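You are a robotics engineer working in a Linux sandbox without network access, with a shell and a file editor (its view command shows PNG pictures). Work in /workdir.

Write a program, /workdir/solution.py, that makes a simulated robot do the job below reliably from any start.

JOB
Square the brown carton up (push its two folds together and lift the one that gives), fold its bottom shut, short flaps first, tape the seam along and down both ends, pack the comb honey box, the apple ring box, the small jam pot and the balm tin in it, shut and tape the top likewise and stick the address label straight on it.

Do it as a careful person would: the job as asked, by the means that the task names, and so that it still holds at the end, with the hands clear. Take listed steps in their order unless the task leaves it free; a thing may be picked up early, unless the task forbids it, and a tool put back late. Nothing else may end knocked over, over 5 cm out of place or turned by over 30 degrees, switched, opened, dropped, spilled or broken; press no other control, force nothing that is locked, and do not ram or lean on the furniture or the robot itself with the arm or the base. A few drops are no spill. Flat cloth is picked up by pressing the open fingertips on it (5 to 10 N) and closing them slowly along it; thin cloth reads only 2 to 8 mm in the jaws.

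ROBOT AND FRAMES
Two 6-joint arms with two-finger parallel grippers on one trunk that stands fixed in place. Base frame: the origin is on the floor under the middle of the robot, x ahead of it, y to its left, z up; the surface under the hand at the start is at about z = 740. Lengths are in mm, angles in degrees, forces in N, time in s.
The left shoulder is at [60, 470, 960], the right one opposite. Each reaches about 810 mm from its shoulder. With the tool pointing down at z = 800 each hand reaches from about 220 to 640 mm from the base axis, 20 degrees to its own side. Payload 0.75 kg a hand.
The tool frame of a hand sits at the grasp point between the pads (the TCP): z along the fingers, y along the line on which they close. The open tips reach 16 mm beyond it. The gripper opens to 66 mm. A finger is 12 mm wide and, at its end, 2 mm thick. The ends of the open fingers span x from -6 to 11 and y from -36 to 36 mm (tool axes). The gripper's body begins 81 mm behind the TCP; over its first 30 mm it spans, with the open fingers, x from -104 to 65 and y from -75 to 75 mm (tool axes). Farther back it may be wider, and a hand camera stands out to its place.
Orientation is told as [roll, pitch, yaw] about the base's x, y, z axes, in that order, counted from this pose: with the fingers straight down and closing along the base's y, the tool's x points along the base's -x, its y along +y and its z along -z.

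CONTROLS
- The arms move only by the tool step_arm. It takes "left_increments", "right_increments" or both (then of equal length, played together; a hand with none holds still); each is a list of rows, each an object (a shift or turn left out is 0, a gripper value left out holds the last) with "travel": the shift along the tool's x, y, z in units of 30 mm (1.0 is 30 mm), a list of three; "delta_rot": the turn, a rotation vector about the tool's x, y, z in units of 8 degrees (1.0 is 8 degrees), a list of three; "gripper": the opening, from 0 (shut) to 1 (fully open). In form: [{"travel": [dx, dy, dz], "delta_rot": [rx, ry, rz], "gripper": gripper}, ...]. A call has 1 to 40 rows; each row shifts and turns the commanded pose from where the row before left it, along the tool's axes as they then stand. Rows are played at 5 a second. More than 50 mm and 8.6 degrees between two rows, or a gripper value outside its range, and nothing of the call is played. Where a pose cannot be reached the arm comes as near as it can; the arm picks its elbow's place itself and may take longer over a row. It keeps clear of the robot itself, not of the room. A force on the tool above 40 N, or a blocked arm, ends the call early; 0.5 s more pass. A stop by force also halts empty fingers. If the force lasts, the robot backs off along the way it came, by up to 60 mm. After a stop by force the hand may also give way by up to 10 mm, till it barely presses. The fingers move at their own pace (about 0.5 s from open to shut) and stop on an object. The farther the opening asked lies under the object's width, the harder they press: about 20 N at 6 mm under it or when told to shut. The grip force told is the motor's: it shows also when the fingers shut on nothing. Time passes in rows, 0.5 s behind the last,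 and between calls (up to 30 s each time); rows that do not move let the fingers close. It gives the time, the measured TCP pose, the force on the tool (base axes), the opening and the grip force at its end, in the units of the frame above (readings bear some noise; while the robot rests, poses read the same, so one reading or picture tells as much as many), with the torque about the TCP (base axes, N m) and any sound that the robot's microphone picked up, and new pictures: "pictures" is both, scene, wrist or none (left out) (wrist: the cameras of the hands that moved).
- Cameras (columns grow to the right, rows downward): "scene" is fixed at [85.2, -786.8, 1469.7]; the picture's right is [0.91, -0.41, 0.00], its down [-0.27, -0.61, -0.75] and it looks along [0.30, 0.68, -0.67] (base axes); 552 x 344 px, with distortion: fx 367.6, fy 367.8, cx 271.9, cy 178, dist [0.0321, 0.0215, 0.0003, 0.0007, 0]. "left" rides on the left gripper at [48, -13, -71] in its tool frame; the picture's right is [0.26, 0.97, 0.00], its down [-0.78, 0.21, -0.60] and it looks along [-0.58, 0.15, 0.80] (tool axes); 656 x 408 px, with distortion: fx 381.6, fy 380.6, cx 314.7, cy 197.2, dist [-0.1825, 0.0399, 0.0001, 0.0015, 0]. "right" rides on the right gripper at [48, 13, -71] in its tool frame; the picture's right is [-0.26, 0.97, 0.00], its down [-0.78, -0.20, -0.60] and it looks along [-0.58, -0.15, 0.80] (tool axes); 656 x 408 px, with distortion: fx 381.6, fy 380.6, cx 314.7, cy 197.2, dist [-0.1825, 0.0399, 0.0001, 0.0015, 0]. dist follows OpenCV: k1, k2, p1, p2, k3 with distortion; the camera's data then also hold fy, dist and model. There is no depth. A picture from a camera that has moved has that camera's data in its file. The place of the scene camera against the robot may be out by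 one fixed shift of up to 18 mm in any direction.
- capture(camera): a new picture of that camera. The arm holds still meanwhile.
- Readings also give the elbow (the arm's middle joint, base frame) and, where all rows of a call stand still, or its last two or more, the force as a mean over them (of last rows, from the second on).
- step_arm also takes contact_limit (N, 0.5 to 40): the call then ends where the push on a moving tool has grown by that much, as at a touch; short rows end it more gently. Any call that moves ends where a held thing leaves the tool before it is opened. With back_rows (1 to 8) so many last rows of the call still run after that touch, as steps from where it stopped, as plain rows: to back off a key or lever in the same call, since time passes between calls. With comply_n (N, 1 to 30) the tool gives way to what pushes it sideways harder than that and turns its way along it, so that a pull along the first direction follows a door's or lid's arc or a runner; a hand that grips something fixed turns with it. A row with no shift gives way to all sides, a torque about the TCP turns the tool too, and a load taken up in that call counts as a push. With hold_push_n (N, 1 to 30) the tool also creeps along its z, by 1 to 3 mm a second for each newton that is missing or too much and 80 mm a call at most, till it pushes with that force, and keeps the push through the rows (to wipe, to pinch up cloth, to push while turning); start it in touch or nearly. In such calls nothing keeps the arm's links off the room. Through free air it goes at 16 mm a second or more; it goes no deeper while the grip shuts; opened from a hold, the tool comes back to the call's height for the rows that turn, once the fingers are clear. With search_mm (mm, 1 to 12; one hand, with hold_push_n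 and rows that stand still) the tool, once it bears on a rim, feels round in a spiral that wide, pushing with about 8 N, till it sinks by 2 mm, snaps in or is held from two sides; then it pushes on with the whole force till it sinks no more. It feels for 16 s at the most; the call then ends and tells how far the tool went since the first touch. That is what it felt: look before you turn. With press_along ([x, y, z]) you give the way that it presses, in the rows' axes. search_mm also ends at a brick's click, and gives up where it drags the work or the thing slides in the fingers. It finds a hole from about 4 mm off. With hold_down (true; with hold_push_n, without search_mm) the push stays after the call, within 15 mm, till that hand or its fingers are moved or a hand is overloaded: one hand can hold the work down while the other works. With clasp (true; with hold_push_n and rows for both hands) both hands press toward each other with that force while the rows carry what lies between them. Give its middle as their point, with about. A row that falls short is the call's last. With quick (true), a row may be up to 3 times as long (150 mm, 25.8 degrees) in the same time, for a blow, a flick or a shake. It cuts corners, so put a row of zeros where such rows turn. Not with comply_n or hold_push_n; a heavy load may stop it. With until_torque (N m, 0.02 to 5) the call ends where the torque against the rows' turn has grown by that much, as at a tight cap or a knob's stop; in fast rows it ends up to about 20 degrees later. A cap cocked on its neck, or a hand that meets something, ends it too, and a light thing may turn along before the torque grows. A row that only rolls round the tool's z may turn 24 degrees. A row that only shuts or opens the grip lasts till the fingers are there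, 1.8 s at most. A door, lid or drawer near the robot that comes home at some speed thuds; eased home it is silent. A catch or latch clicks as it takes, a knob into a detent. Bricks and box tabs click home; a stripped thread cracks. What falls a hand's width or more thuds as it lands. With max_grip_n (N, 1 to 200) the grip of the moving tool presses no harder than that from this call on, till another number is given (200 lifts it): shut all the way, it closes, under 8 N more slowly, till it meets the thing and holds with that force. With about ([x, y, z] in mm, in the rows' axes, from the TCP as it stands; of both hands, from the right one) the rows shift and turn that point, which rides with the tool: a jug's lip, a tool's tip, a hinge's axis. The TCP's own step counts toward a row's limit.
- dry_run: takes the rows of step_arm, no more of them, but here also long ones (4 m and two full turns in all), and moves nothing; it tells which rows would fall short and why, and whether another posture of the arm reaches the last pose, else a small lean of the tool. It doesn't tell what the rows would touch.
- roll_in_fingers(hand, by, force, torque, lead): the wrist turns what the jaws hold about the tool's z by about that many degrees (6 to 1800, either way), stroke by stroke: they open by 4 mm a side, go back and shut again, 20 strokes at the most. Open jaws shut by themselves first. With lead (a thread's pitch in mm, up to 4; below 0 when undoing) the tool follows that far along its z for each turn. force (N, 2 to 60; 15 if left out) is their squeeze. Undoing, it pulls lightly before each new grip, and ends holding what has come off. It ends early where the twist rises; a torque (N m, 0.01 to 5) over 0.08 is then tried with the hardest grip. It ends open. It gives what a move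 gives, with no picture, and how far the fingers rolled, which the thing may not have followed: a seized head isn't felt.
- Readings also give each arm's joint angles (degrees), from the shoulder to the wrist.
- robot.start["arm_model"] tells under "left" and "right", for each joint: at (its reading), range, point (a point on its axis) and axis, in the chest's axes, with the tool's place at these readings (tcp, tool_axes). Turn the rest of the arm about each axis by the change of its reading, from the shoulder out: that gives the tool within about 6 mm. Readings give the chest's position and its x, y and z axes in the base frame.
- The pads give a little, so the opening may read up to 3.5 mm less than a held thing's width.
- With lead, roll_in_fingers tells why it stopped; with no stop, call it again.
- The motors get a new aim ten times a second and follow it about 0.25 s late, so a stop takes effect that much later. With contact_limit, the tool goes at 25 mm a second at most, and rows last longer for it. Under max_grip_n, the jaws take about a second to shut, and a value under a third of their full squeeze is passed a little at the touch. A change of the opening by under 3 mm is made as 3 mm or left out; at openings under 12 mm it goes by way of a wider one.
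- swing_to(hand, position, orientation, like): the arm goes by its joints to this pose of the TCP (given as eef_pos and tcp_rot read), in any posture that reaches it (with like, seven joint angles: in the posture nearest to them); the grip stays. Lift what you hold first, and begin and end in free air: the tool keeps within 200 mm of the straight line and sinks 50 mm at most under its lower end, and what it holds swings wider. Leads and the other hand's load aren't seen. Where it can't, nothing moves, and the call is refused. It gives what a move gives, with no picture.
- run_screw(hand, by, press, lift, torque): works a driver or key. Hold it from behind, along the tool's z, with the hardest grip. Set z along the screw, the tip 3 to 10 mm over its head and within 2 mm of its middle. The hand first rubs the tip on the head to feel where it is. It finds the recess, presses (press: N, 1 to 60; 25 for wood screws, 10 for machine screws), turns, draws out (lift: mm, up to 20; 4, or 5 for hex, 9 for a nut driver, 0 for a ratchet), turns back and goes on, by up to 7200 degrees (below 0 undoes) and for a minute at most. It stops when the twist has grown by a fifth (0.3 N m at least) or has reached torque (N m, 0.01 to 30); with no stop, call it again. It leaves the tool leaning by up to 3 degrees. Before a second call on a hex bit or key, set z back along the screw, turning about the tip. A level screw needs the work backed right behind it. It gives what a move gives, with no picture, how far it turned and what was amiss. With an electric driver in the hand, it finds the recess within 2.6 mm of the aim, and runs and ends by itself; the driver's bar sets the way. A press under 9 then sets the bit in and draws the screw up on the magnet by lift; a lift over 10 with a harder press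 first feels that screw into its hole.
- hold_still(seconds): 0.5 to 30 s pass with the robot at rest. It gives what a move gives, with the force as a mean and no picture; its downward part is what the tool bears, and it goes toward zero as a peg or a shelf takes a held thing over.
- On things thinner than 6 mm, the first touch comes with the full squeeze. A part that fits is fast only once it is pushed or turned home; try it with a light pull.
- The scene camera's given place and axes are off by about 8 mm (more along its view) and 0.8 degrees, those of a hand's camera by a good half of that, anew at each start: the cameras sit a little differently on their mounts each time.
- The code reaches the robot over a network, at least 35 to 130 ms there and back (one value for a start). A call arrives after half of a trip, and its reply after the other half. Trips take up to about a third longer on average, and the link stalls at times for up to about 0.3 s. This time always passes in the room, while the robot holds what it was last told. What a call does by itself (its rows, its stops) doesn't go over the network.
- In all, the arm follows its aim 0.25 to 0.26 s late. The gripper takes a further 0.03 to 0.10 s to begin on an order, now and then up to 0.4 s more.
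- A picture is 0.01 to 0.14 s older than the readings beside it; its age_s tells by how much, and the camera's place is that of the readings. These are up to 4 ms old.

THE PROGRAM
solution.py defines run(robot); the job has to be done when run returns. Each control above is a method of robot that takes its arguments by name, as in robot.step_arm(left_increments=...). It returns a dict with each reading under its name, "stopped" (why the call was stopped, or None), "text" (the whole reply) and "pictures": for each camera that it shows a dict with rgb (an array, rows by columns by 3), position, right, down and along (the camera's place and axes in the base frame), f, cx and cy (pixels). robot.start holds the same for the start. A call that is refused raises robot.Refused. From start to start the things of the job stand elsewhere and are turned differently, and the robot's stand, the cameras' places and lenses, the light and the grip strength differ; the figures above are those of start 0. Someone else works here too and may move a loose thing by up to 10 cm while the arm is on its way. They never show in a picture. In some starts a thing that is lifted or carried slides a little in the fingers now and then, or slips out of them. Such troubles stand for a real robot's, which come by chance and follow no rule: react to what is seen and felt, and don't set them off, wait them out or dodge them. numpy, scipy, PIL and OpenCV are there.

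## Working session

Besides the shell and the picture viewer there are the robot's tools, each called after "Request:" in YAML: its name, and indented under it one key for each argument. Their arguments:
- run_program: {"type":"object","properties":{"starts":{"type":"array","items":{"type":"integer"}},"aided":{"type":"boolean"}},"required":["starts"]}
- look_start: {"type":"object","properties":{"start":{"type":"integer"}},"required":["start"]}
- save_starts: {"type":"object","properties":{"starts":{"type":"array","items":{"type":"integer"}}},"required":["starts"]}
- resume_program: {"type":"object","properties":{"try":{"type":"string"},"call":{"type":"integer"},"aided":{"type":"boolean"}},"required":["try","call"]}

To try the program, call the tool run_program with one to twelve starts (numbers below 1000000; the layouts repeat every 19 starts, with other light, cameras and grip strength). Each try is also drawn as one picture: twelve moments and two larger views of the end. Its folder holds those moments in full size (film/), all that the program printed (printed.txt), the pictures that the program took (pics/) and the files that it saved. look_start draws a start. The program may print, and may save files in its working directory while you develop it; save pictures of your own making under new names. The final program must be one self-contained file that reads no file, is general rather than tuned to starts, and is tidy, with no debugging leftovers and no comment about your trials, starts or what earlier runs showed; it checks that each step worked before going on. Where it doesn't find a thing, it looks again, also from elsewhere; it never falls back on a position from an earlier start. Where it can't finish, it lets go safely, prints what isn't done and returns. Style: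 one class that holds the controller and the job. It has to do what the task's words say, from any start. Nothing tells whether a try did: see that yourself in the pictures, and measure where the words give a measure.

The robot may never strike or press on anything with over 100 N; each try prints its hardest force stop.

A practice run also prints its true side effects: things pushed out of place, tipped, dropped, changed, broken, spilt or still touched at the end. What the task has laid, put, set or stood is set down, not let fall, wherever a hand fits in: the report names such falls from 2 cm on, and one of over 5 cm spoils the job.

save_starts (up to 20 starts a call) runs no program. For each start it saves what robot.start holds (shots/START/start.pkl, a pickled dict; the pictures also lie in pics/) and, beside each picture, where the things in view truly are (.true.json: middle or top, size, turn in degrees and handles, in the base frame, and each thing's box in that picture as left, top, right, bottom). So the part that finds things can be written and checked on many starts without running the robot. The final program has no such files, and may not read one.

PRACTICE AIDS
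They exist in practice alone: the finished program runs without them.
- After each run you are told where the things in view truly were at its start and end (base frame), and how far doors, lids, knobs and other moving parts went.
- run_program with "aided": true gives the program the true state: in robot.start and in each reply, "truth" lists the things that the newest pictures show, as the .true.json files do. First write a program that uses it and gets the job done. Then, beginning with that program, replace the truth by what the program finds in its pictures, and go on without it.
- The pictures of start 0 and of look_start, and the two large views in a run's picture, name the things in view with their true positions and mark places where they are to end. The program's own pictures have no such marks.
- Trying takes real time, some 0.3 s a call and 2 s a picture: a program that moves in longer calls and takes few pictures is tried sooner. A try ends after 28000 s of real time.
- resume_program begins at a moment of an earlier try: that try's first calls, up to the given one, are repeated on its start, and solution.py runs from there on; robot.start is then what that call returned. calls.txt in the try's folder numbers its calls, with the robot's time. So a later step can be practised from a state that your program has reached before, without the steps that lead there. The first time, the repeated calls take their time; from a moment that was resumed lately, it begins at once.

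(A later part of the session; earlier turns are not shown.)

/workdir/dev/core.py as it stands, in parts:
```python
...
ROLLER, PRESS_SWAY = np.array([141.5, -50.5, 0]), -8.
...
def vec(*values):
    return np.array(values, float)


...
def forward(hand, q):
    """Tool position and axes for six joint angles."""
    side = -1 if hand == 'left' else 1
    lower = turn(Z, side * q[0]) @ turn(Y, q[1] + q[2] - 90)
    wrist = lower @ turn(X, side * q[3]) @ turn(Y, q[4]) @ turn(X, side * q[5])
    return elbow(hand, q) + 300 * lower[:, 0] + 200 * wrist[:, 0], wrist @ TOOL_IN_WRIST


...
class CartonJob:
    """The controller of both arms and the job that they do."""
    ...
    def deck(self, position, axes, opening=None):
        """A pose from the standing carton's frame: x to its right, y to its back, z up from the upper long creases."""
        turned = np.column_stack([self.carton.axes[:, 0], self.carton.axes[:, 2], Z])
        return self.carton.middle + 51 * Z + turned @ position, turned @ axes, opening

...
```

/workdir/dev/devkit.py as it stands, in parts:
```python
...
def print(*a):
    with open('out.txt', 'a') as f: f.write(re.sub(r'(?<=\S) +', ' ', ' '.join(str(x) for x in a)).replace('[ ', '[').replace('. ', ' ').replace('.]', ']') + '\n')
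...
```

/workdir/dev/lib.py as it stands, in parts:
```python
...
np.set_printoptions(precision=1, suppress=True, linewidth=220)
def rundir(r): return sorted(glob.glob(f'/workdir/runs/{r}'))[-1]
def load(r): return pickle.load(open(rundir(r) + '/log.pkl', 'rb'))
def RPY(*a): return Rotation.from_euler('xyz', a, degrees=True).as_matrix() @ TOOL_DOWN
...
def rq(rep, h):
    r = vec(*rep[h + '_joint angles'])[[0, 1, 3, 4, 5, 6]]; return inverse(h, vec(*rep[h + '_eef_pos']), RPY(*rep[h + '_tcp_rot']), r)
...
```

```bash
cd /workdir/dev; for k in 41 50 52 55; do echo "-- $k"; grep -v "^  File\|^    " ../runs/064_start$k/out.txt | cut -c1-210; done
```

```text
-- 41
flat [291.8 -266.1 -93.9]
== lay_gun_ready #14 50s cpu18
#39 carton [292 -357] y-91 sq2 104/267 243/353 245/359 [-9 4 1 -3] true[1 0 0 -1 0 0 0 0]
#64 carton [294 -361] y-90 sq3 106/264 258/366 253/358 [-8 4 9 -2] true[1 0 0 -1 0 0 0 0]
#88 carton [299 -365] y-88 sq3 93/271 253/348 246/345
#114 carton [326 -352] y-85 sq51 195/277 197/280 65/331
== open_up #114 306s cpu32
#117 315s R[156 -395 941] e[0 0 0] F[-1 -2 -2] g66 STOP ached as far as the arm can: row 16 (row 16: the arm would meet the robot's body; short by 3.0 mm and 3.0 degr
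#119 316s R[160 -391 938] e[0 0 0] F[1 -2 -2] g66 STOP ached as far as the arm can: row 1 (row 1: the arm would meet the robot's body; short by 4.0 mm and 3.0 degree
#121 319s R[161 -387 936] e[0 0 0] F[0 -2 -3] g30 STOP ached as far as the arm can: row 1 (row 1: the arm would meet the robot's body; short by 6.0 mm and 4.0 degree
  #124 stood g 0.0
#129 carton [327 -354] y-85 sq51 65/261 164/236 24/256
== set_upright #129 340s cpu34
#132 350s R[127 -348 923] e[0 0 0] F[-1 -1 -1] g66 STOP ached as far as the arm can: row 15 (row 15: the arm would meet the robot's body; short by 6.0 mm and 3.0 degr
#134 352s R[141 -350 917] e[0 0 0] F[0 0 -1] g66 STOP ached as far as the arm can: row 2 (row 2: the arm would meet the robot's body; short by 12.0 mm and 4.0 degre
#136 354s R[140 -349 917] e[0 0 0] F[1 -4 -1] g30 STOP ached as far as the arm can: row 1 (row 1: the arm would meet the robot's body; short by 11.0 mm and 4.0 degre
  #139 stood g 0.0
#144 carton [327 -353] y-84 sq51 64/279 164/241 27/264
== set_upright2 #144 376s cpu35
#147 385s R[126 -348 923] e[0 0 0] F[0 -1 -1] g66 STOP ached as far as the arm can: row 15 (row 15: the arm would meet the robot's body; short by 8.0 mm and 4.0 degr
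#149 386s R[142 -350 917] e[0 0 0] F[1 0 0] g66 STOP ached as far as the arm can: row 2 (row 2: the arm would meet the robot's body; short by 10.0 mm and 3.0 degre
#151 388s R[142 -349 916] e[0 0 0] F[0 -4 -1] g30 STOP ached as far as the arm can: row 1 (row 1: the arm would meet the robot's body; short by 11.0 mm and 3.0 degre
  #154 stood g 0.0
#159 carton [327 -354] y-84 sq51 69/292 161/236 31/250
== set_upright3 #159 410s cpu36
#162 419s R[125 -348 923] e[0 -1 0] F[1 0 -2] g66 STOP ached as far as the arm can: row 15 (row 15: the arm would meet the robot's body; short by 8.0 mm and 5.0 degr
#164 420s R[141 -350 917] e[0 0 0] F[0 -4 -1] g66 STOP ached as far as the arm can: row 2 (row 2: the arm would meet the robot's body; short by 7.0 mm and 2.0 degree
#166 422s R[141 -348 916] e[0 0 0] F[1 -3 1] g30 STOP ached as far as the arm can: row 1 (row 1: the arm would meet the robot's body; short by 10.0 mm and 3.0 degre
  #169 stood g 0.0
#174 carton [327 -353] y-85 sq51 69/287 165/239 24/251
== set_upright4 #174 444s cpu38
Traceback (most recent call last):
RuntimeError: set upright keeps failing

-- 50
flat [308.1 -157.6 -93.9]
  #16 find tape gun 0.51 [364 -531 12] err [-1 -0 2]
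== lay_gun_ready #25 89s cpu21
#51 carton [300 -246] y-94 sq3 74/317 262/359 255/359
#76 carton [300 -250] y-94 sq3 74/318 271/371 265/375 [3 5 11 1] true[1 0 0 0 0 0 0 0]
#102 carton [300 -253] y-94 sq2 73/314 262/357 267/365 [3 6 12 0] true[0 0 0 0 0 0 0 0]
#128 carton [298 -257] y-93 sq3 67/329 267/361 266/356
#145 366s R[282 -486 755] e[0 0 0] F[-6 0 6] g29 STOP stopped in row 4 (right hand): the force on the tool passed its limit at 42 N (the readings are from after the
#156 carton [298 -260] y-93 sq2 71/314 269/351 277/371 [3 6 15 0] true[0 0 0 0 0 0 0 0]
#180 carton [298 -262] y-93 sq3 68/320 269/354 264/349
Traceback (most recent call last):
RuntimeError: the carton does not open

-- 52
flat [316.7 -221.8 -62.4]
  #16 find tape gun 0.55 [348 -590 16] err [1 1 2]
== lay_gun_ready #25 92s cpu21
  open_carton room 0 [15, 0, 0, 0, 0]
#52 carton [392 -290] y-62 sq75 275/311 78/301 81/383
== open_up #52 178s cpu36
  #59 stood g 2.6
#65 carton [400 -242] y-70 sq115 196/235
#68 carton [362 -183] y-70 sq97 174/244
#74 carton [362 -184] y-68 sq91 284/335
== set_upright #74 244s cpu38
#79 carton [362 -186] y-67 sq91 237/254
#82 carton [376 -204] y-69 sq91 237/255
#87 carton [376 -203] y-69 sq91 306/346
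== set_upright2 #87 268s cpu39
== square_carton #87 268s cpu39
== set_upright3 #87 268s cpu39
#95 carton [376 -202] y-69 sq89 285/333 [1 48 1 45] true[0 48 2 46 0 0 0 0]
  shut_flaps room 5 [-27, 0]
#117 carton [373 -202] y-69 sq90 357/389 170/350 225/337 [52 90 51 90] true[52 88 51 88 -2 0 2 0]
== fold_flaps #117 356s cpu43
  #120 find tape gun 0.50 [443 -632 -169] err [67 29 6]
  gun in hand [-4 -2 -2] [-97 -17 1] g 21.8 
  #131 aim [2 1 3] [-1 -2 -1] seen [57 10 104] true [58 10 102] [52 90 51 90]
== aim_gun #131 391s cpu46
  lags -3,1,1 12,3,6 7,-0,1 7,10,16rrr -4,0,-2rrr -8,-1,-4 -12,9,17SrS -3,-1,-2 -5,0,-0
  gun in hand [8 1 -4] [-87 -12 -0] g 22.0 
== run_tape #157 475s cpu48
#160 carton [371 -203] y-69 sq90 315/357 274/333
  tape 0 31 32 32 32 32 32 32 31 31 31 31 -0 31 1 -1
  #165 find tape gun 0.49 [453 -636 -171] err [67 29 4]
  gun in hand [-2 -2 -11] [-95 -17 -2] g 21.8 
  #176 aim [1 1 8] [-0 -5 -0] seen [58 25 101] true [59 25 100] [90 90 90 90]
== aim_gun2 #176 529s cpu52
  lags -2,1,2 12,2,4r 8,-2,-0 7,9,14rrr -3,-1,-1rrr -8,-2,-6r -6,1,1SrS -3,-0,-4 -3,-0,-0
  gun in hand [3 3 -11] [-90 -13 -4] g 21.8 
== run_tape2 #204 616s cpu54
#207 carton [410 -209] y-53 sq90 290/332 262/322
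  tape 32 32 32 32 32 31 31 31 31 30 32 1 31 31 9 10
  #212 find tape gun 0.49 [466 -643 -172] err [68 27 4]
  gun in hand [-2 -2 -2] [-95 -19 2] g 21.8 
  #223 aim [1 1 3] [-1 -1 -1] seen [59 6 101] true [61 8 100] [90 90 90 90]
== aim_gun3 #223 671s cpu59
  start_tape room -inf [12]
carton', 'shut_and_tape_bottom'); s.let_go()
RuntimeError: there is no room to start tape

-- 55
flat [319.6 -243.2 -61.4]
== lay_gun_ready #14 50s cpu18
  open_carton room 3 [30, 0, 30, 0, 0]
#37 124s L[279 -113 757] e[0 0 1] F[-3 8 0] g15 R[470 -470 910] e[0 0 0] F[1 0 -1] g15 STOP stopped in row 11 (right hand): the force on the tool passed its limit at 40 N (the readings are from after th
#43 carton [363 -320] y-62 sq2 104/321 349/383 348/383
  open_carton room 3 [15, 0, 30, 0, -2]
#67 carton [365 -325] y-61 sq2 110/326 349/390 343/387
  open_carton room 4 [15, 0, 30, 0, 1.5]
#93 carton [364 -325] y-61 sq3 109/323 341/382 340/382
  open_carton room 2 [15, 0, 30, 0, -3.5]
#116 340s L[272 -126 772] e[0 0 1] F[-3 11 0] g23 R[463 -453 921] e[0 0 0] F[0 0 -1] g15 STOP stopped in row 15 (right hand): the force on the tool passed its limit at 40 N (the readings are from after th
#121 carton [365 -296] y-57 sq2 64/292 336/375 338/376
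  open_carton room -8 [30, 0, 0, 0, 0]
Traceback (most recent call last):
RuntimeError: there is no room to open carton
```

```bash
cd /workdir/dev; for k in 38 39 40 42 45 48 53 54; do echo "-- $k"; grep -v "^  File\|^    \|^==\|gun in hand\|^flat" ../runs/064_start$k/out.txt | sed 's/ true\[[-0-9 ]*\]$//; s/ [0-9]*\/[0-9]*//g' | cut -c1-150 | tr '\n' '|' | sed 's/ *| */ | /g; s/carton //g'; echo; done
```

```text
-- 38
#37 [354 -274] y-90 sq62 | #44 stood g 2.5 | #50 [386 -221] y-69 sq100 | #53 [370 -193] y-70 sq94 | #58 [371 -193] y-69 sq93 | #66 [370 -195] y-69 sq89 [2 49 0 47] | shut_flaps room 5 [-27, 0] | #91 [368 -198] y-70 sq90 [52 90 51 90] | #94 find tape gun 0.50 [452 -642 109] err [50 -19 -82] | #103 aim [-1 1 4] [-1 -1 -0] seen [60 8 98] true [61 9 97] [53 90 51 90] | lags -3,1,1 16,2,7rrr 11,-2,-0r 7,8,13rrr -3,-0,-2rrr -11,-2,-7 -12,6,11SrS -2,-1,-5 -3,1,0 | #133 [364 -194] y-69 sq90 | tape 30 30 31 31 31 32 32 32 31 31 31 31 31 32 23 23 | 
-- 39
  #16 find tape gun 0.55 [492 -571 12] err [-3 1 2] | #52 [428 -292] y-59 sq74 | #55 164s R[276 -368 953] e[0 0 0] F[1 3 -4] g66 STOP ached as far as the arm can: row 18 (row 18: the arm would meet the robot's body; short by 7.0 mm | #60 stood g 2.5 | #66 [383 -223] y-70 sq103 | #69 [367 -187] y-69 sq89 | #75 [369 -188] y-68 sq86 | #83 [370 -188] y-68 sq89 [-2 47 -2 47] | shut_flaps room 4 [-27, 0] | #105 [371 -191] y-68 sq89 [53 90 51 90] | #108 find tape gun 0.49 [504 -625 109] err [47 -15 -87] | #118 aim [-0 1 6] [-2 -2 -1] seen [59 15 102] true [58 17 102] [53 90 51 90] | lags -2,2,1 16,2,6rr 13,-2,-1r 8,7,13rrr -2,-1,-1rrr -12,-1,-7 -12,8,12SrS -2,-0,-3 -2,-0,0 | #148 [369 -192] y-68 sq89 | tape 26 27 29 30 31 31 31 31 30 30 30 31 29 27 25 25 | 
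-- 40
  #14 find tape gun 0.87 [384 -592 1] err [-5 0 -0] | #16 find tape gun 0.54 [383 -591 3] err [-6 1 2] | #25 find tape gun 0.80 [379 -611 15] err [-7 1 -0] | #51 [341 -273] y-100 sq2 | #76 [347 -277] y-98 sq2 | #102 [341 -277] y-96 sq57 | #109 stood g 2.5 | #115 [395 -229] y-69 sq109 | #118 [365 -186] y-70 sq95 | #124 [363 -189] y-68 sq90 | #129 [364 -197] y-68 sq87 | #132 [375 -204] y-69 sq87 | #137 [375 -202] y-69 sq86 | #145 [377 -204] y-69 sq90 [0 50 -2 47] | shut_flaps room 5 [-27, 0] | #170 [372 -205] y-70 sq89 [50 90 52 90] | #171 find tape gun 0.85 [380 -612 14] err [-6 0 -1] | #173 find tape gun 0.49 [431 -627 108] err [45 -15 -87] | #182 aim [-1 1 0] [-1 -1 -0] seen [59 4 100] true [60 5 97] [53 90 52 90] | lags -3,2,2 15,1,6rr 9,-1,1 6,9,14rrr -2,-0,1rrr -11,-1,-5 -12,7,14SrS -2,-2,-2 -1,-0,2 | #214 [370 -198] y-69 sq88 | tape 28 29 30 31 31 32 32 32 31 31 31 31 26 25 24 23 | 
-- 42
  #16 find tape gun 0.54 [414 -434 17] err [-3 1 2] | #26 find tape gun 0.81 [403 -607 16] err [-5 2 -0] | #52 [382 -119] y-76 sq71 | #59 stood g 2.7 | #65 [397 -236] y-69 sq114 | #68 [355 -174] y-69 sq90 | #74 [365 -187] y-69 sq84 | #79 [364 -188] y-69 sq84 | #82 [372 -203] y-69 sq85 | #87 [373 -202] y-69 sq85 | #95 [372 -202] y-69 sq90 [0 47 -1 48] | shut_flaps room 5 [-27, 0] | #117 [371 -203] y-69 sq91 [52 90 51 90] | #118 find tape gun 0.84 [402 -608 15] err [-6 1 -1] | #120 find tape gun 0.49 [466 -570 -164] err [58 39 -0] | #130 find tape gun 0.75 [402 -610 17] err [-5 2 -0] | #130 aim False [] | #131 find tape gun 0.75 [402 -610 17] err [-5 2 -0] | #133 find tape gun 0.50 [465 -571 -162] err [58 41 1] | #142 aim [-3 1 -1] [-1 -2 -1] seen [60 8 98] true [59 9 98] [52 90 51 90] | lags -1,3,1 12,2,4 8,-0,-0 7,6,12rrr -0,-2,-2rrr -6,-0,-5 -10,8,11SrS -0,-1,-3 -2,2,0 | #174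 [370 -200] y-69 sq90 | tape 31 31 32 32 33 32 32 32 32 31 31 33 31 31 -0 -0 | #177 find tape gun 0.93 [408 -609 17] err [-6 2 -0] | #179 find tape gun 0.48 [452 -555 -122] err [38 56 41] | #189 aim [-4 2 -0] [-0 -1 -1] seen [61 2 96] true [61 3 97] [90 90 90 90] | lags -1,1,0 11,3,4 8,-1,-2 7,6,11rrr -1,-1,-2rrr -7,-1,-7 -11,5,10SrS -1,-1,-4 -3,1,-0 | #220 [369 -197] y-69 sq90 | tape 31 31 32 32 32 32 32 32 32 31 31 32 32 31 1 0 | #223 find tape gun 0.93 [414 -608 17] err [-5 2 -0] | #225 find tape gun 0.48 [478 -570 -163] err [59 40 -0] | #236 aim [-3 2 4] [-0 -4 0] seen [59 15 97] true [61 15 97] [90 90 90 90] | lags 0,2,1 14,1,6 9,-2,-1 11,7,12rr 0,-2,-2rrr -10,-1,-0S -12,5,18rS 1,-3,-3 -0,-0,-0 | #268 [370 -201] y-69 sq90 | tape 32 31 32 32 32 32 33 32 32 31 31 33 31 30 -0 -1 | The tape may not reach down both ends. | 
-- 45
  #14 find comb honey box 0.49 [341 100 60] err [2 2 -0] | #16 find comb honey box 0.60 [336 107 22] err [-3 9 -38] | #50 [473 -202] y-93 sq34 | #75 [487 -181] y-88 sq42 | #99 [478 -166] y-86 sq60 | #106 stood g 2.6 | #112 [379 -213] y-69 sq93 | #115 [367 -188] y-70 sq80 | #121 [372 -191] y-69 sq77 | #126 [371 -192] y-69 sq76 | #132 [382 -223] y-69 sq96 | #135 [370 -197] y-69 sq92 | #140 [373 -195] y-68 sq92 | #148 [372 -194] y-68 sq89 [1 48 2 46] | shut_flaps room 5 [-27, 0] | #173 [367 -198] y-68 sq89 [52 90 51 90] | #176 find tape gun 0.48 [539 -570 -161] err [57 39 3] | #185 aim [1 0 0] [-1 -1 -0] seen [60 5 103] true [62 7 102] [51 90 53 90] | lags -2,2,1 14,1,5 8,-1,0 6,6,12rrr -1,-1,-1rrr -8,-0,-5 -9,7,11SrS -3,-0,-0 -2,1,-1 | #215 [366 -197] y-69 sq90 | tape 28 30 31 32 32 32 32 33 32 31 31 31 36 35 -0 -1 | #220 find tape gun 0.48 [546 -575 -164] err [58 37 1] | #231 aim [0 -0 -3] [-0 -1 -0] seen [59 1 101] true [60 3 100] [90 90 90 90]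 | lags -3,2,1 13,1,4 8,-2,-1 6,6,12rrr -2,-2,-3rrr -8,-2,-7 -11,2,3SrS -2,-1,-4 -3,2,0 | #263 [367 -197] y-70 sq90 | tape 29 31 32 32 32 32 33 33 32 31 31 32 36 35 1 -1 | #268 find tape gun 0.48 [553 -576 -163] err [59 38 3] | #277 aim [-0 -0 -3] [0 -1 -1] seen [61 -1 99] true [59 3 99] [90 90 90 90] | lags -3,2,-0 14,0,4 8,-2,-1 7,6,11rrr -1,-2,-2rrr -8,-3,-6 -11,5,8SrS -3,-1,-4 -4,1,-0 | #309 [367 -198] y-71 sq90 | tape 29 31 31 32 32 33 33 33 32 32 32 32 36 36 0 -1 | The tape may not reach down both ends. | 
-- 48
  #16 find tape gun 0.53 [362 -503 6] err [1 -0 2] | #50 [413 -204] y-98 sq68 | #57 stood g 2.7 | #63 [389 -225] y-69 sq104 | #66 [360 -186] y-70 sq93 | #72 [369 -185] y-68 sq85 | #77 [367 -188] y-68 sq86 | #80 [375 -200] y-69 sq86 err[0 -4 0 0 1] | #85 [377 -197] y-69 sq86 | #93 [376 -197] y-69 sq90 [-1 48 -1 47] | shut_flaps room 4 [-27, 0] | #115 [373 -192] y-69 sq89 [53 90 52 90] | #118 find tape gun 0.49 [441 -611 -176] err [68 23 -2] | #127 aim [-1 0 4] [0 -1 -0] seen [58 7 100] true [57 8 99] [52 90 52 90] | lags -4,2,2 14,2,5r 9,-2,-2 7,6,12rrr -3,-3,-2rrr -9,-2,-6 -12,5,9SrS -4,-0,-4 -4,0,0 | #157 [369 -187] y-68 sq89 | tape 31 31 32 32 32 32 32 32 31 31 31 35 31 31 23 21 | 
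-- 53
  #28 drag [-30 0 0] True | #31 [387 -278] y-92 sq2 | open_room 4 [-30, 20, 0, 0, 0] | #57 [389 -263] y-90 sq54 | #64 stood g 2.7 | #70 [378 -210] y-68 sq100 err[-2 3 -5 -1 0] [2 -4 8 10] | #73 [369 -191] y-70 sq84 | #79 [368 -192] y-69 sq84 | #87 [366 -192] y-68 sq90 [0 48 -1 46] | shut_flaps room 5 [-27, 0] | #111 [358 -192] y-69 sq90 [53 90 51 90] | #114 find tape gun 0.50 [491 -646 105] err [51 -19 -85] | #123 aim [-1 0 -2] [1 -1 0] seen [58 1 100] true [57 3 99] [51 90 52 90] | lags -2,1,2 17,1,5rr 12,-1,-0r 7,8,14rrr -4,-0,-1rrr -21,-3,-9r -20,-1,1rS -2,-1,-4 -3,1,1 | #153 [362 -192] y-65 sq90 | tape 28 29 31 31 31 31 31 31 31 30 31 34 33 32 24 23 | 
-- 54
  #14 find balm tin 0.58 [242 161 135] err [6 4 -0] | #27 drag [0 -30 0] True | #30 [353 -269] y-66 sq2 | #56 drag [90 -60 0] True | #59 [399 -292] y-78 sq2 | #85 [367 -273] y-84 sq55 | #92 stood g 2.3 | #98 [390 -229] y-69 sq108 | #101 [366 -186] y-70 sq93 [0 -20 3 0] | #107 [362 -189] y-68 sq91 [2 -22 2 1] | #112 [366 -197] y-68 sq85 [-1 -24 3 1] | #115 [374 -201] y-69 sq85 [-1 -20 2 1] | #120 [373 -201] y-69 sq86 [0 -18 1 0] | #128 [372 -204] y-69 sq90 [-1 48 -1 47] | shut_flaps room 5 [-27, 0] | #150 [370 -203] y-68 sq90 [52 90 52 90] | #153 find tape gun 0.50 [546 -642 -160] err [63 40 4] | #162 aim [-0 -0 -5] [0 0 -0] seen [62 -7 101] true [63 -5 99] [50 90 52 90] | lags -1,2,-0 17,1,6rr 13,-1,0 7,8,14rrr -2,1,-2rrr -19,-1,-7r -14,3,4rS -0,2,-5 -1,5,-0 | #196 [378 -206] y-65 sq90 | tape 30 30 31 31 31 32 31 32 31 30 32 31 32 31 22 21 | 
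```

```bash
cd /workdir/dev; cat > t66.py <<'E'
from lib import *
for d in sorted(glob.glob('/workdir/runs/' + sys.argv[1])):
    D = pickle.load(open(d + '/log.pkl', 'rb'))
    for name, m in D['marks'].items():
        if not name.startswith('aim_gun'): continue
        st = pickle.loads(m); s = CartonJob.__new__(CartonJob); s.__dict__.update(st)
        if not s.in_hand: continue
        o, Dk = s.deck(0 * Z, np.eye(3))[:2]; out = ''
        for x in D['log']:
            if st['_n'] < x['n'] < st['_n'] + 22 and 'goal' in x and 'right' in x['tracks']:
                def rp(q):
                    p, R = forward('right', q + s.offset['right']); G = R @ s.in_hand[1].T; Gd = Dk.T @ G
                    return (p + R @ ((ROLLER - s.in_hand[0]) @ s.in_hand[1]) - o) @ Dk, np.degrees(np.arctan2(Gd[0, 0], -Gd[2, 0]))
                (g, l0), (p, l) = rp(x['goal']['right']), rp(rq(x['rep'], 'right'))
                if g[2] < 0 and (g[0] > 0) == (sys.argv[2] == 'R') and abs(g[0]) < 120 or abs(g[0] - 152) < 1 and sys.argv[2] == 'R':
                    out += f" {g[2]:.0f}:{p.round().astype(int)}l{l0:.0f}>{l:.0f}F{(vec(*x['rep']['right_ft_force']) @ Dk).round().astype(int)}" + ''.join(w[0] for w in (x['rep'].get('heard') or '').split(', ') if w)
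        print(d[-2:], re.sub(' +', ' ', out).replace('[ ', '['))
E
python3 t66.py '064_*' R;  python3 t66.py '064_*' L
```

```text
38  -31:[149 1 -30]l16>15F[-3 9 -1] -33:[126 2 -26]l16>19F[6 0 4]rrr -6:[124 -2 -6]l16>18F[3 1 -11]r
39  -31:[150 1 -29]l16>16F[-2 9 -1] -31:[151 0 -32]l16>16F[-2 8 -1] -33:[126 2 -28]l16>18F[5 0 3]rr -6:[126 -2 -7]l16>18F[3 2 -11]r
40  -31:[149 2 -28]l16>16F[-3 8 0] -31:[151 0 -31]l16>16F[1 6 -4] -33:[125 1 -26]l16>18F[3 -1 4]rr -6:[122 -1 -5]l16>17F[3 2 -10]
42  -31:[151 2 -30]l16>15F[-2 6 -3] -31:[154 1 -30]l16>16F[-1 10 -2] -31:[149 -2 -32]l16>16F[-2 7 -4] -31:[150 -2 -32]l16>16F[-2 5 -5] -33:[122 2 -28]l16>18F[3 0 2] -6:[121 0 -6]l16>17F[1 2 -10]
42  -31:[151 0 -31]l16>16F[-2 9 -1] -33:[121 3 -29]l16>18F[4 0 1] -6:[120 -1 -8]l16>17F[2 2 -9]
42  -31:[152 1 -30]l16>16F[-3 9 -1] -31:[153 0 -30]l16>16F[-1 7 -4] -33:[124 1 -27]l16>18F[3 0 2] -6:[122 -3 -7]l16>17F[1 1 -10]
45  -31:[150 2 -30]l16>16F[-3 9 -2] -31:[152 0 -30]l16>16F[-4 9 -1] -33:[124 1 -28]l16>18F[5 0 1] -6:[121 -1 -6]l16>17F[1 2 -11]
45  -31:[149 2 -30]l16>16F[-3 9 -1] -31:[151 1 -30]l16>16F[-4 8 -1] -33:[123 1 -29]l16>18F[4 0 1] -6:[120 -2 -6]l16>17F[1 1 -10]
45  -31:[149 2 -31]l16>16F[-4 9 -1] -31:[150 0 -30]l16>16F[-3 9 -1] -33:[124 0 -29]l16>18F[4 1 2] -6:[121 -2 -7]l16>17F[2 1 -10]
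48  -31:[148 1 -30]l16>15F[-3 9 -1] -31:[151 0 -31]l16>16F[-3 10 -1] -33:[123 2 -27]l16>18F[4 1 3]r -6:[122 -2 -8]l16>17F[2 2 -11]
52  -31:[149 1 -30]l16>15F[-3 8 -4] -33:[122 3 -27]l16>18F[5 -1 3] -6:[120 0 -5]l16>17F[2 2 -10]
52  -31:[150 1 -29]l16>16F[-3 9 -2] -31:[150 0 -31]l16>16F[-1 9 -1] -33:[121 2 -29]l16>18F[4 -1 2]r -6:[121 -2 -6]l16>17F[1 2 -10]
52 
53  -31:[150 1 -29]l12>12F[-3 9 -2] -31:[151 -1 -32]l12>12F[-3 9 0] -33:[127 1 -28]l12>15F[4 0 2]rr -6:[126 -1 -6]l12>14F[5 1 -11]r
54  -31:[151 2 -31]l16>16F[-3 9 -1] -31:[152 1 -31]l16>16F[-1 9 -4] -31:[153 0 -32]l16>16F[-1 9 -2] -31:[154 -1 -32]l16>17F[1 8 -4] -33:[127 1 -27]l16>19F[4 -1 1]rr -6:[125 -1 -6]l16>18F[3 3 -10]
38  -6:[-124 -2 -13]l47>45F[-22 8 -1] -31:[-125 6 -20]l47>45F[-16 3 12]srs
39  -6:[-125 -1 -13]l47>45F[-20 8 -2] -31:[-125 8 -19]l47>45F[-20 7 14]srs
40  -6:[-124 -2 -11]l47>45F[-20 8 -2] -31:[-125 6 -17]l47>45F[-20 5 14]srs
42  -6:[-119 -1 -11]l47>46F[-18 8 -2] -31:[-123 7 -20]l47>45F[-18 6 13]srs
42  -6:[-120 -1 -13]l47>46F[-18 7 -1] -31:[-123 5 -21]l47>45F[-14 4 12]srs
42  -6:[-123 -2 -6]l44>42F[-21 7 2]s -31:[-125 4 -13]l44>42F[-18 4 13]rs
45  -6:[-121 -1 -10]l47>46F[-18 6 -3] -31:[-123 6 -20]l47>46F[-14 3 10]srs
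45  -6:[-121 -2 -13]l47>46F[-18 8 -2] -31:[-124 2 -28]l47>45F[-5 2 -1]srs
45  -6:[-121 -3 -12]l47>46F[-20 8 -2] -31:[-125 5 -23]l47>46F[-18 5 13]srs
48  -6:[-123 -2 -12]l47>45F[-21 9 -2] -31:[-125 5 -21]l47>46F[-18 5 12]srs
52  -6:[-121 -1 -10]l47>45F[-18 6 -2] -31:[-125 8 -14]l47>45F[-14 2 14]srs
52  -6:[-121 -3 -12]l47>46F[-18 7 -2]r -31:[-119 1 -30]l47>47F[-8 2 4]srs
52 
53  -6:[-134 -3 -15]l44>41F[-25 6 0]r -31:[-133 -1 -30]l44>41F[-23 3 8]rs
54  -6:[-132 -1 -13]l47>44F[-22 6 -3]r -31:[-126 3 -27]l47>45F[-14 1 9]rs
```

```bash
cd /workdir/dev; for k in 38 39 40 42 45 48 52 53 54; do echo "$k $(grep 'gun in hand' ../runs/064_start$k/out.txt | sed 's/ *gun in hand//' | tr '\n' '|')"; done; python3 - <<'E'
from lib import *
for k in (38,39,40,42,45,48,52,53,54):
    D = load(f'064_start{k}'); n = pickle.loads(D['marks']['aim_gun2' if k == 42 else 'aim_gun'])['_n']
    print(k, n, max(x['rep'].get('right_grasp_force', 0) for x in D['log'] if n - 3 < x['n'] <= n), [ (x['n'] - n, np.round(x['rep']['left_ft_force']).astype(int).tolist(), ((forward('left', rq(x['rep'], 'left'))[0] - forward('left', x['goal']['left'])[0])).round().astype(int).tolist()) for x in D['log'] if n + 2 < x['n'] < n + 9 and 'goal' in x][::2])
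E
```

```text
38  [2 2 -1] [-92 -15 1] g 21.7 | [6 -1 -2] [-89 -17 -0] g 21.9 |
39  [3 -0 -4] [-90 -18 1] g 21.8 | [3 -1 -4] [-91 -15 -0] g 21.9 |
40  [6 -0 -1] [-87 -19 1] g 21.8 | [7 0 -2] [-88 -15 1] g 21.9 |
42  [5 -1 -2] [-89 -19 1] g 21.8 | [5 -3 -2] [-89 -16 3] g 22.3 | [5 -1 -0] [-89 -19 1] g 21.8 | [6 -3 -1] [-88 -16 3] g 22.3 | [5 -1 -2] [-88 -19 1] g 21.8 | [14 -2 -4] [-81 -18 -1] g 21.8 |
45  [3 -1 -3] [-91 -19 1] g 21.8 | [3 0 -3] [-91 -13 1] g 22.2 | [3 -0 -1] [-90 -19 1] g 21.8 | [3 1 -2] [-91 -12 1] g 22.3 | [3 -0 0] [-91 -19 2] g 21.8 | [3 1 0] [-92 -13 1] g 22.0 |
48  [-2 1 -2] [-96 -15 1] g 21.8 | [6 -0 -1] [-88 -17 1] g 21.8 |
52  [-4 -2 -2] [-97 -17 1] g 21.8 | [8 1 -4] [-87 -12 -0] g 22.0 | [-2 -2 -11] [-95 -17 -2] g 21.8 | [3 3 -11] [-90 -13 -4] g 21.8 | [-2 -2 -2] [-95 -19 2] g 21.8 |
53  [1 -1 -2] [-93 -18 1] g 21.7 | [2 -0 3] [-91 -18 5] g 21.7 |
54  [4 -0 -0] [-89 -18 -1] g 21.4 | [3 1 5] [-91 -13 3] g 21.8 |
38 103 30.2 [(3, [1, -1, 16], [3, -6, 30]), (5, [2, -1, 19], [2, -6, 30]), (7, [0, 1, 17], [2, -6, 30])]
39 118 31.2 [(3, [1, -1, 16], [0, -7, 32]), (5, [0, 0, 18], [0, -7, 32]), (7, [1, 0, 18], [1, -6, 32])]
40 182 29.2 [(3, [2, -3, 16], [2, -5, 30]), (5, [2, -2, 17], [2, -5, 30]), (7, [0, 0, 17], [1, -5, 30])]
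42 142 21.3 [(3, [2, -3, 16], [1, -7, 32]), (5, [1, -2, 18], [1, -7, 32]), (7, [0, -1, 17], [1, -6, 32])]
45 185 23.4 [(3, [3, -2, 16], [1, -6, 29]), (5, [2, -2, 18], [1, -6, 29]), (7, [0, 0, 17], [1, -6, 29])]
48 127 21.6 [(3, [2, -3, 16], [1, -7, 31]), (5, [0, -3, 19], [1, -7, 31]), (7, [1, -1, 18], [1, -7, 31])]
52 131 23.1 [(3, [1, -1, 17], [3, -5, 30]), (5, [0, 0, 15], [3, -5, 30]), (7, [0, 2, 15], [3, -5, 30])]
53 123 32.0 [(3, [3, -3, 15], [2, -6, 29]), (5, [1, -3, 17], [2, -6, 29]), (7, [1, -2, 16], [1, -6, 29])]
54 162 33.0 [(3, [3, -3, 15], [3, -7, 29]), (5, [1, -2, 17], [3, -7, 29]), (7, [1, -2, 17], [3, -7, 29])]
```

```bash
cd /workdir; wc -l src/*.py; ls dev | head -100; ls runs | tail -15
```

```text
   208 src/a_head.py
   191 src/b_motion.py
    94 src/c_camera.py
   200 src/d_fit.py
   172 src/e_room.py
   222 src/e_survey.py
    79 src/f_open.py
   109 src/g_stand.py
    71 src/h_flaps.py
   223 src/i_tape.py
    60 src/j_turn.py
   178 src/k_pack.py
    63 src/l_label.py
    69 src/m_job.py
     4 src/z_tail.py
  1943 total
ba.pkl
base.py
cam.py
core.py
devkit.py
e1.py
e10.py
e11.py
e12.py
e13.py
e14.py
e15.py
e16.py
e17.py
e18.py
e19.py
e2.py
e20.py
e21.py
e22.py
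e23.py
e24.py
e25.py
e26.py
e27.py
e28.py
e29.py
e3.py
e30.py
e31.py
e32.py
e33.py
e34.py
e35.py
e36.py
e37.py
e38.py
e39.py
e4.py
e5.py
e6.py
e7.py
e8.py
e9.py
ed.py
edge.py
fake.py
fingers.pkl
fit1.py
flow.py
lay.py
lg.py
lib.py
lv.py
memmon.sh
mk.py
mock.py
mon.py
mont.py
o.sh
p1.py
p2.py
p3.py
p4.py
p5.py
p6.py
p7.py
pnp.pkl
probe1.py
rect.py
sv.py
t1.py
t10.py
t11.py
t12.py
t13.py
t14.py
t15.py
t16.py
t17.py
t18.py
t19.py
t2.py
t20.py
t21.py
t22.py
t23.py
t24.py
t25.py
t26.py
t27.py
t28.py
t29.py
t3.py
t30.py
t31.py
t32.py
t33.py
t34.py
t35.py
061_start29
062_start29
063_start19
064_start38
064_start39
064_start40
064_start41
064_start42
064_start45
064_start48
064_start50
064_start52
064_start53
064_start54
064_start55
```

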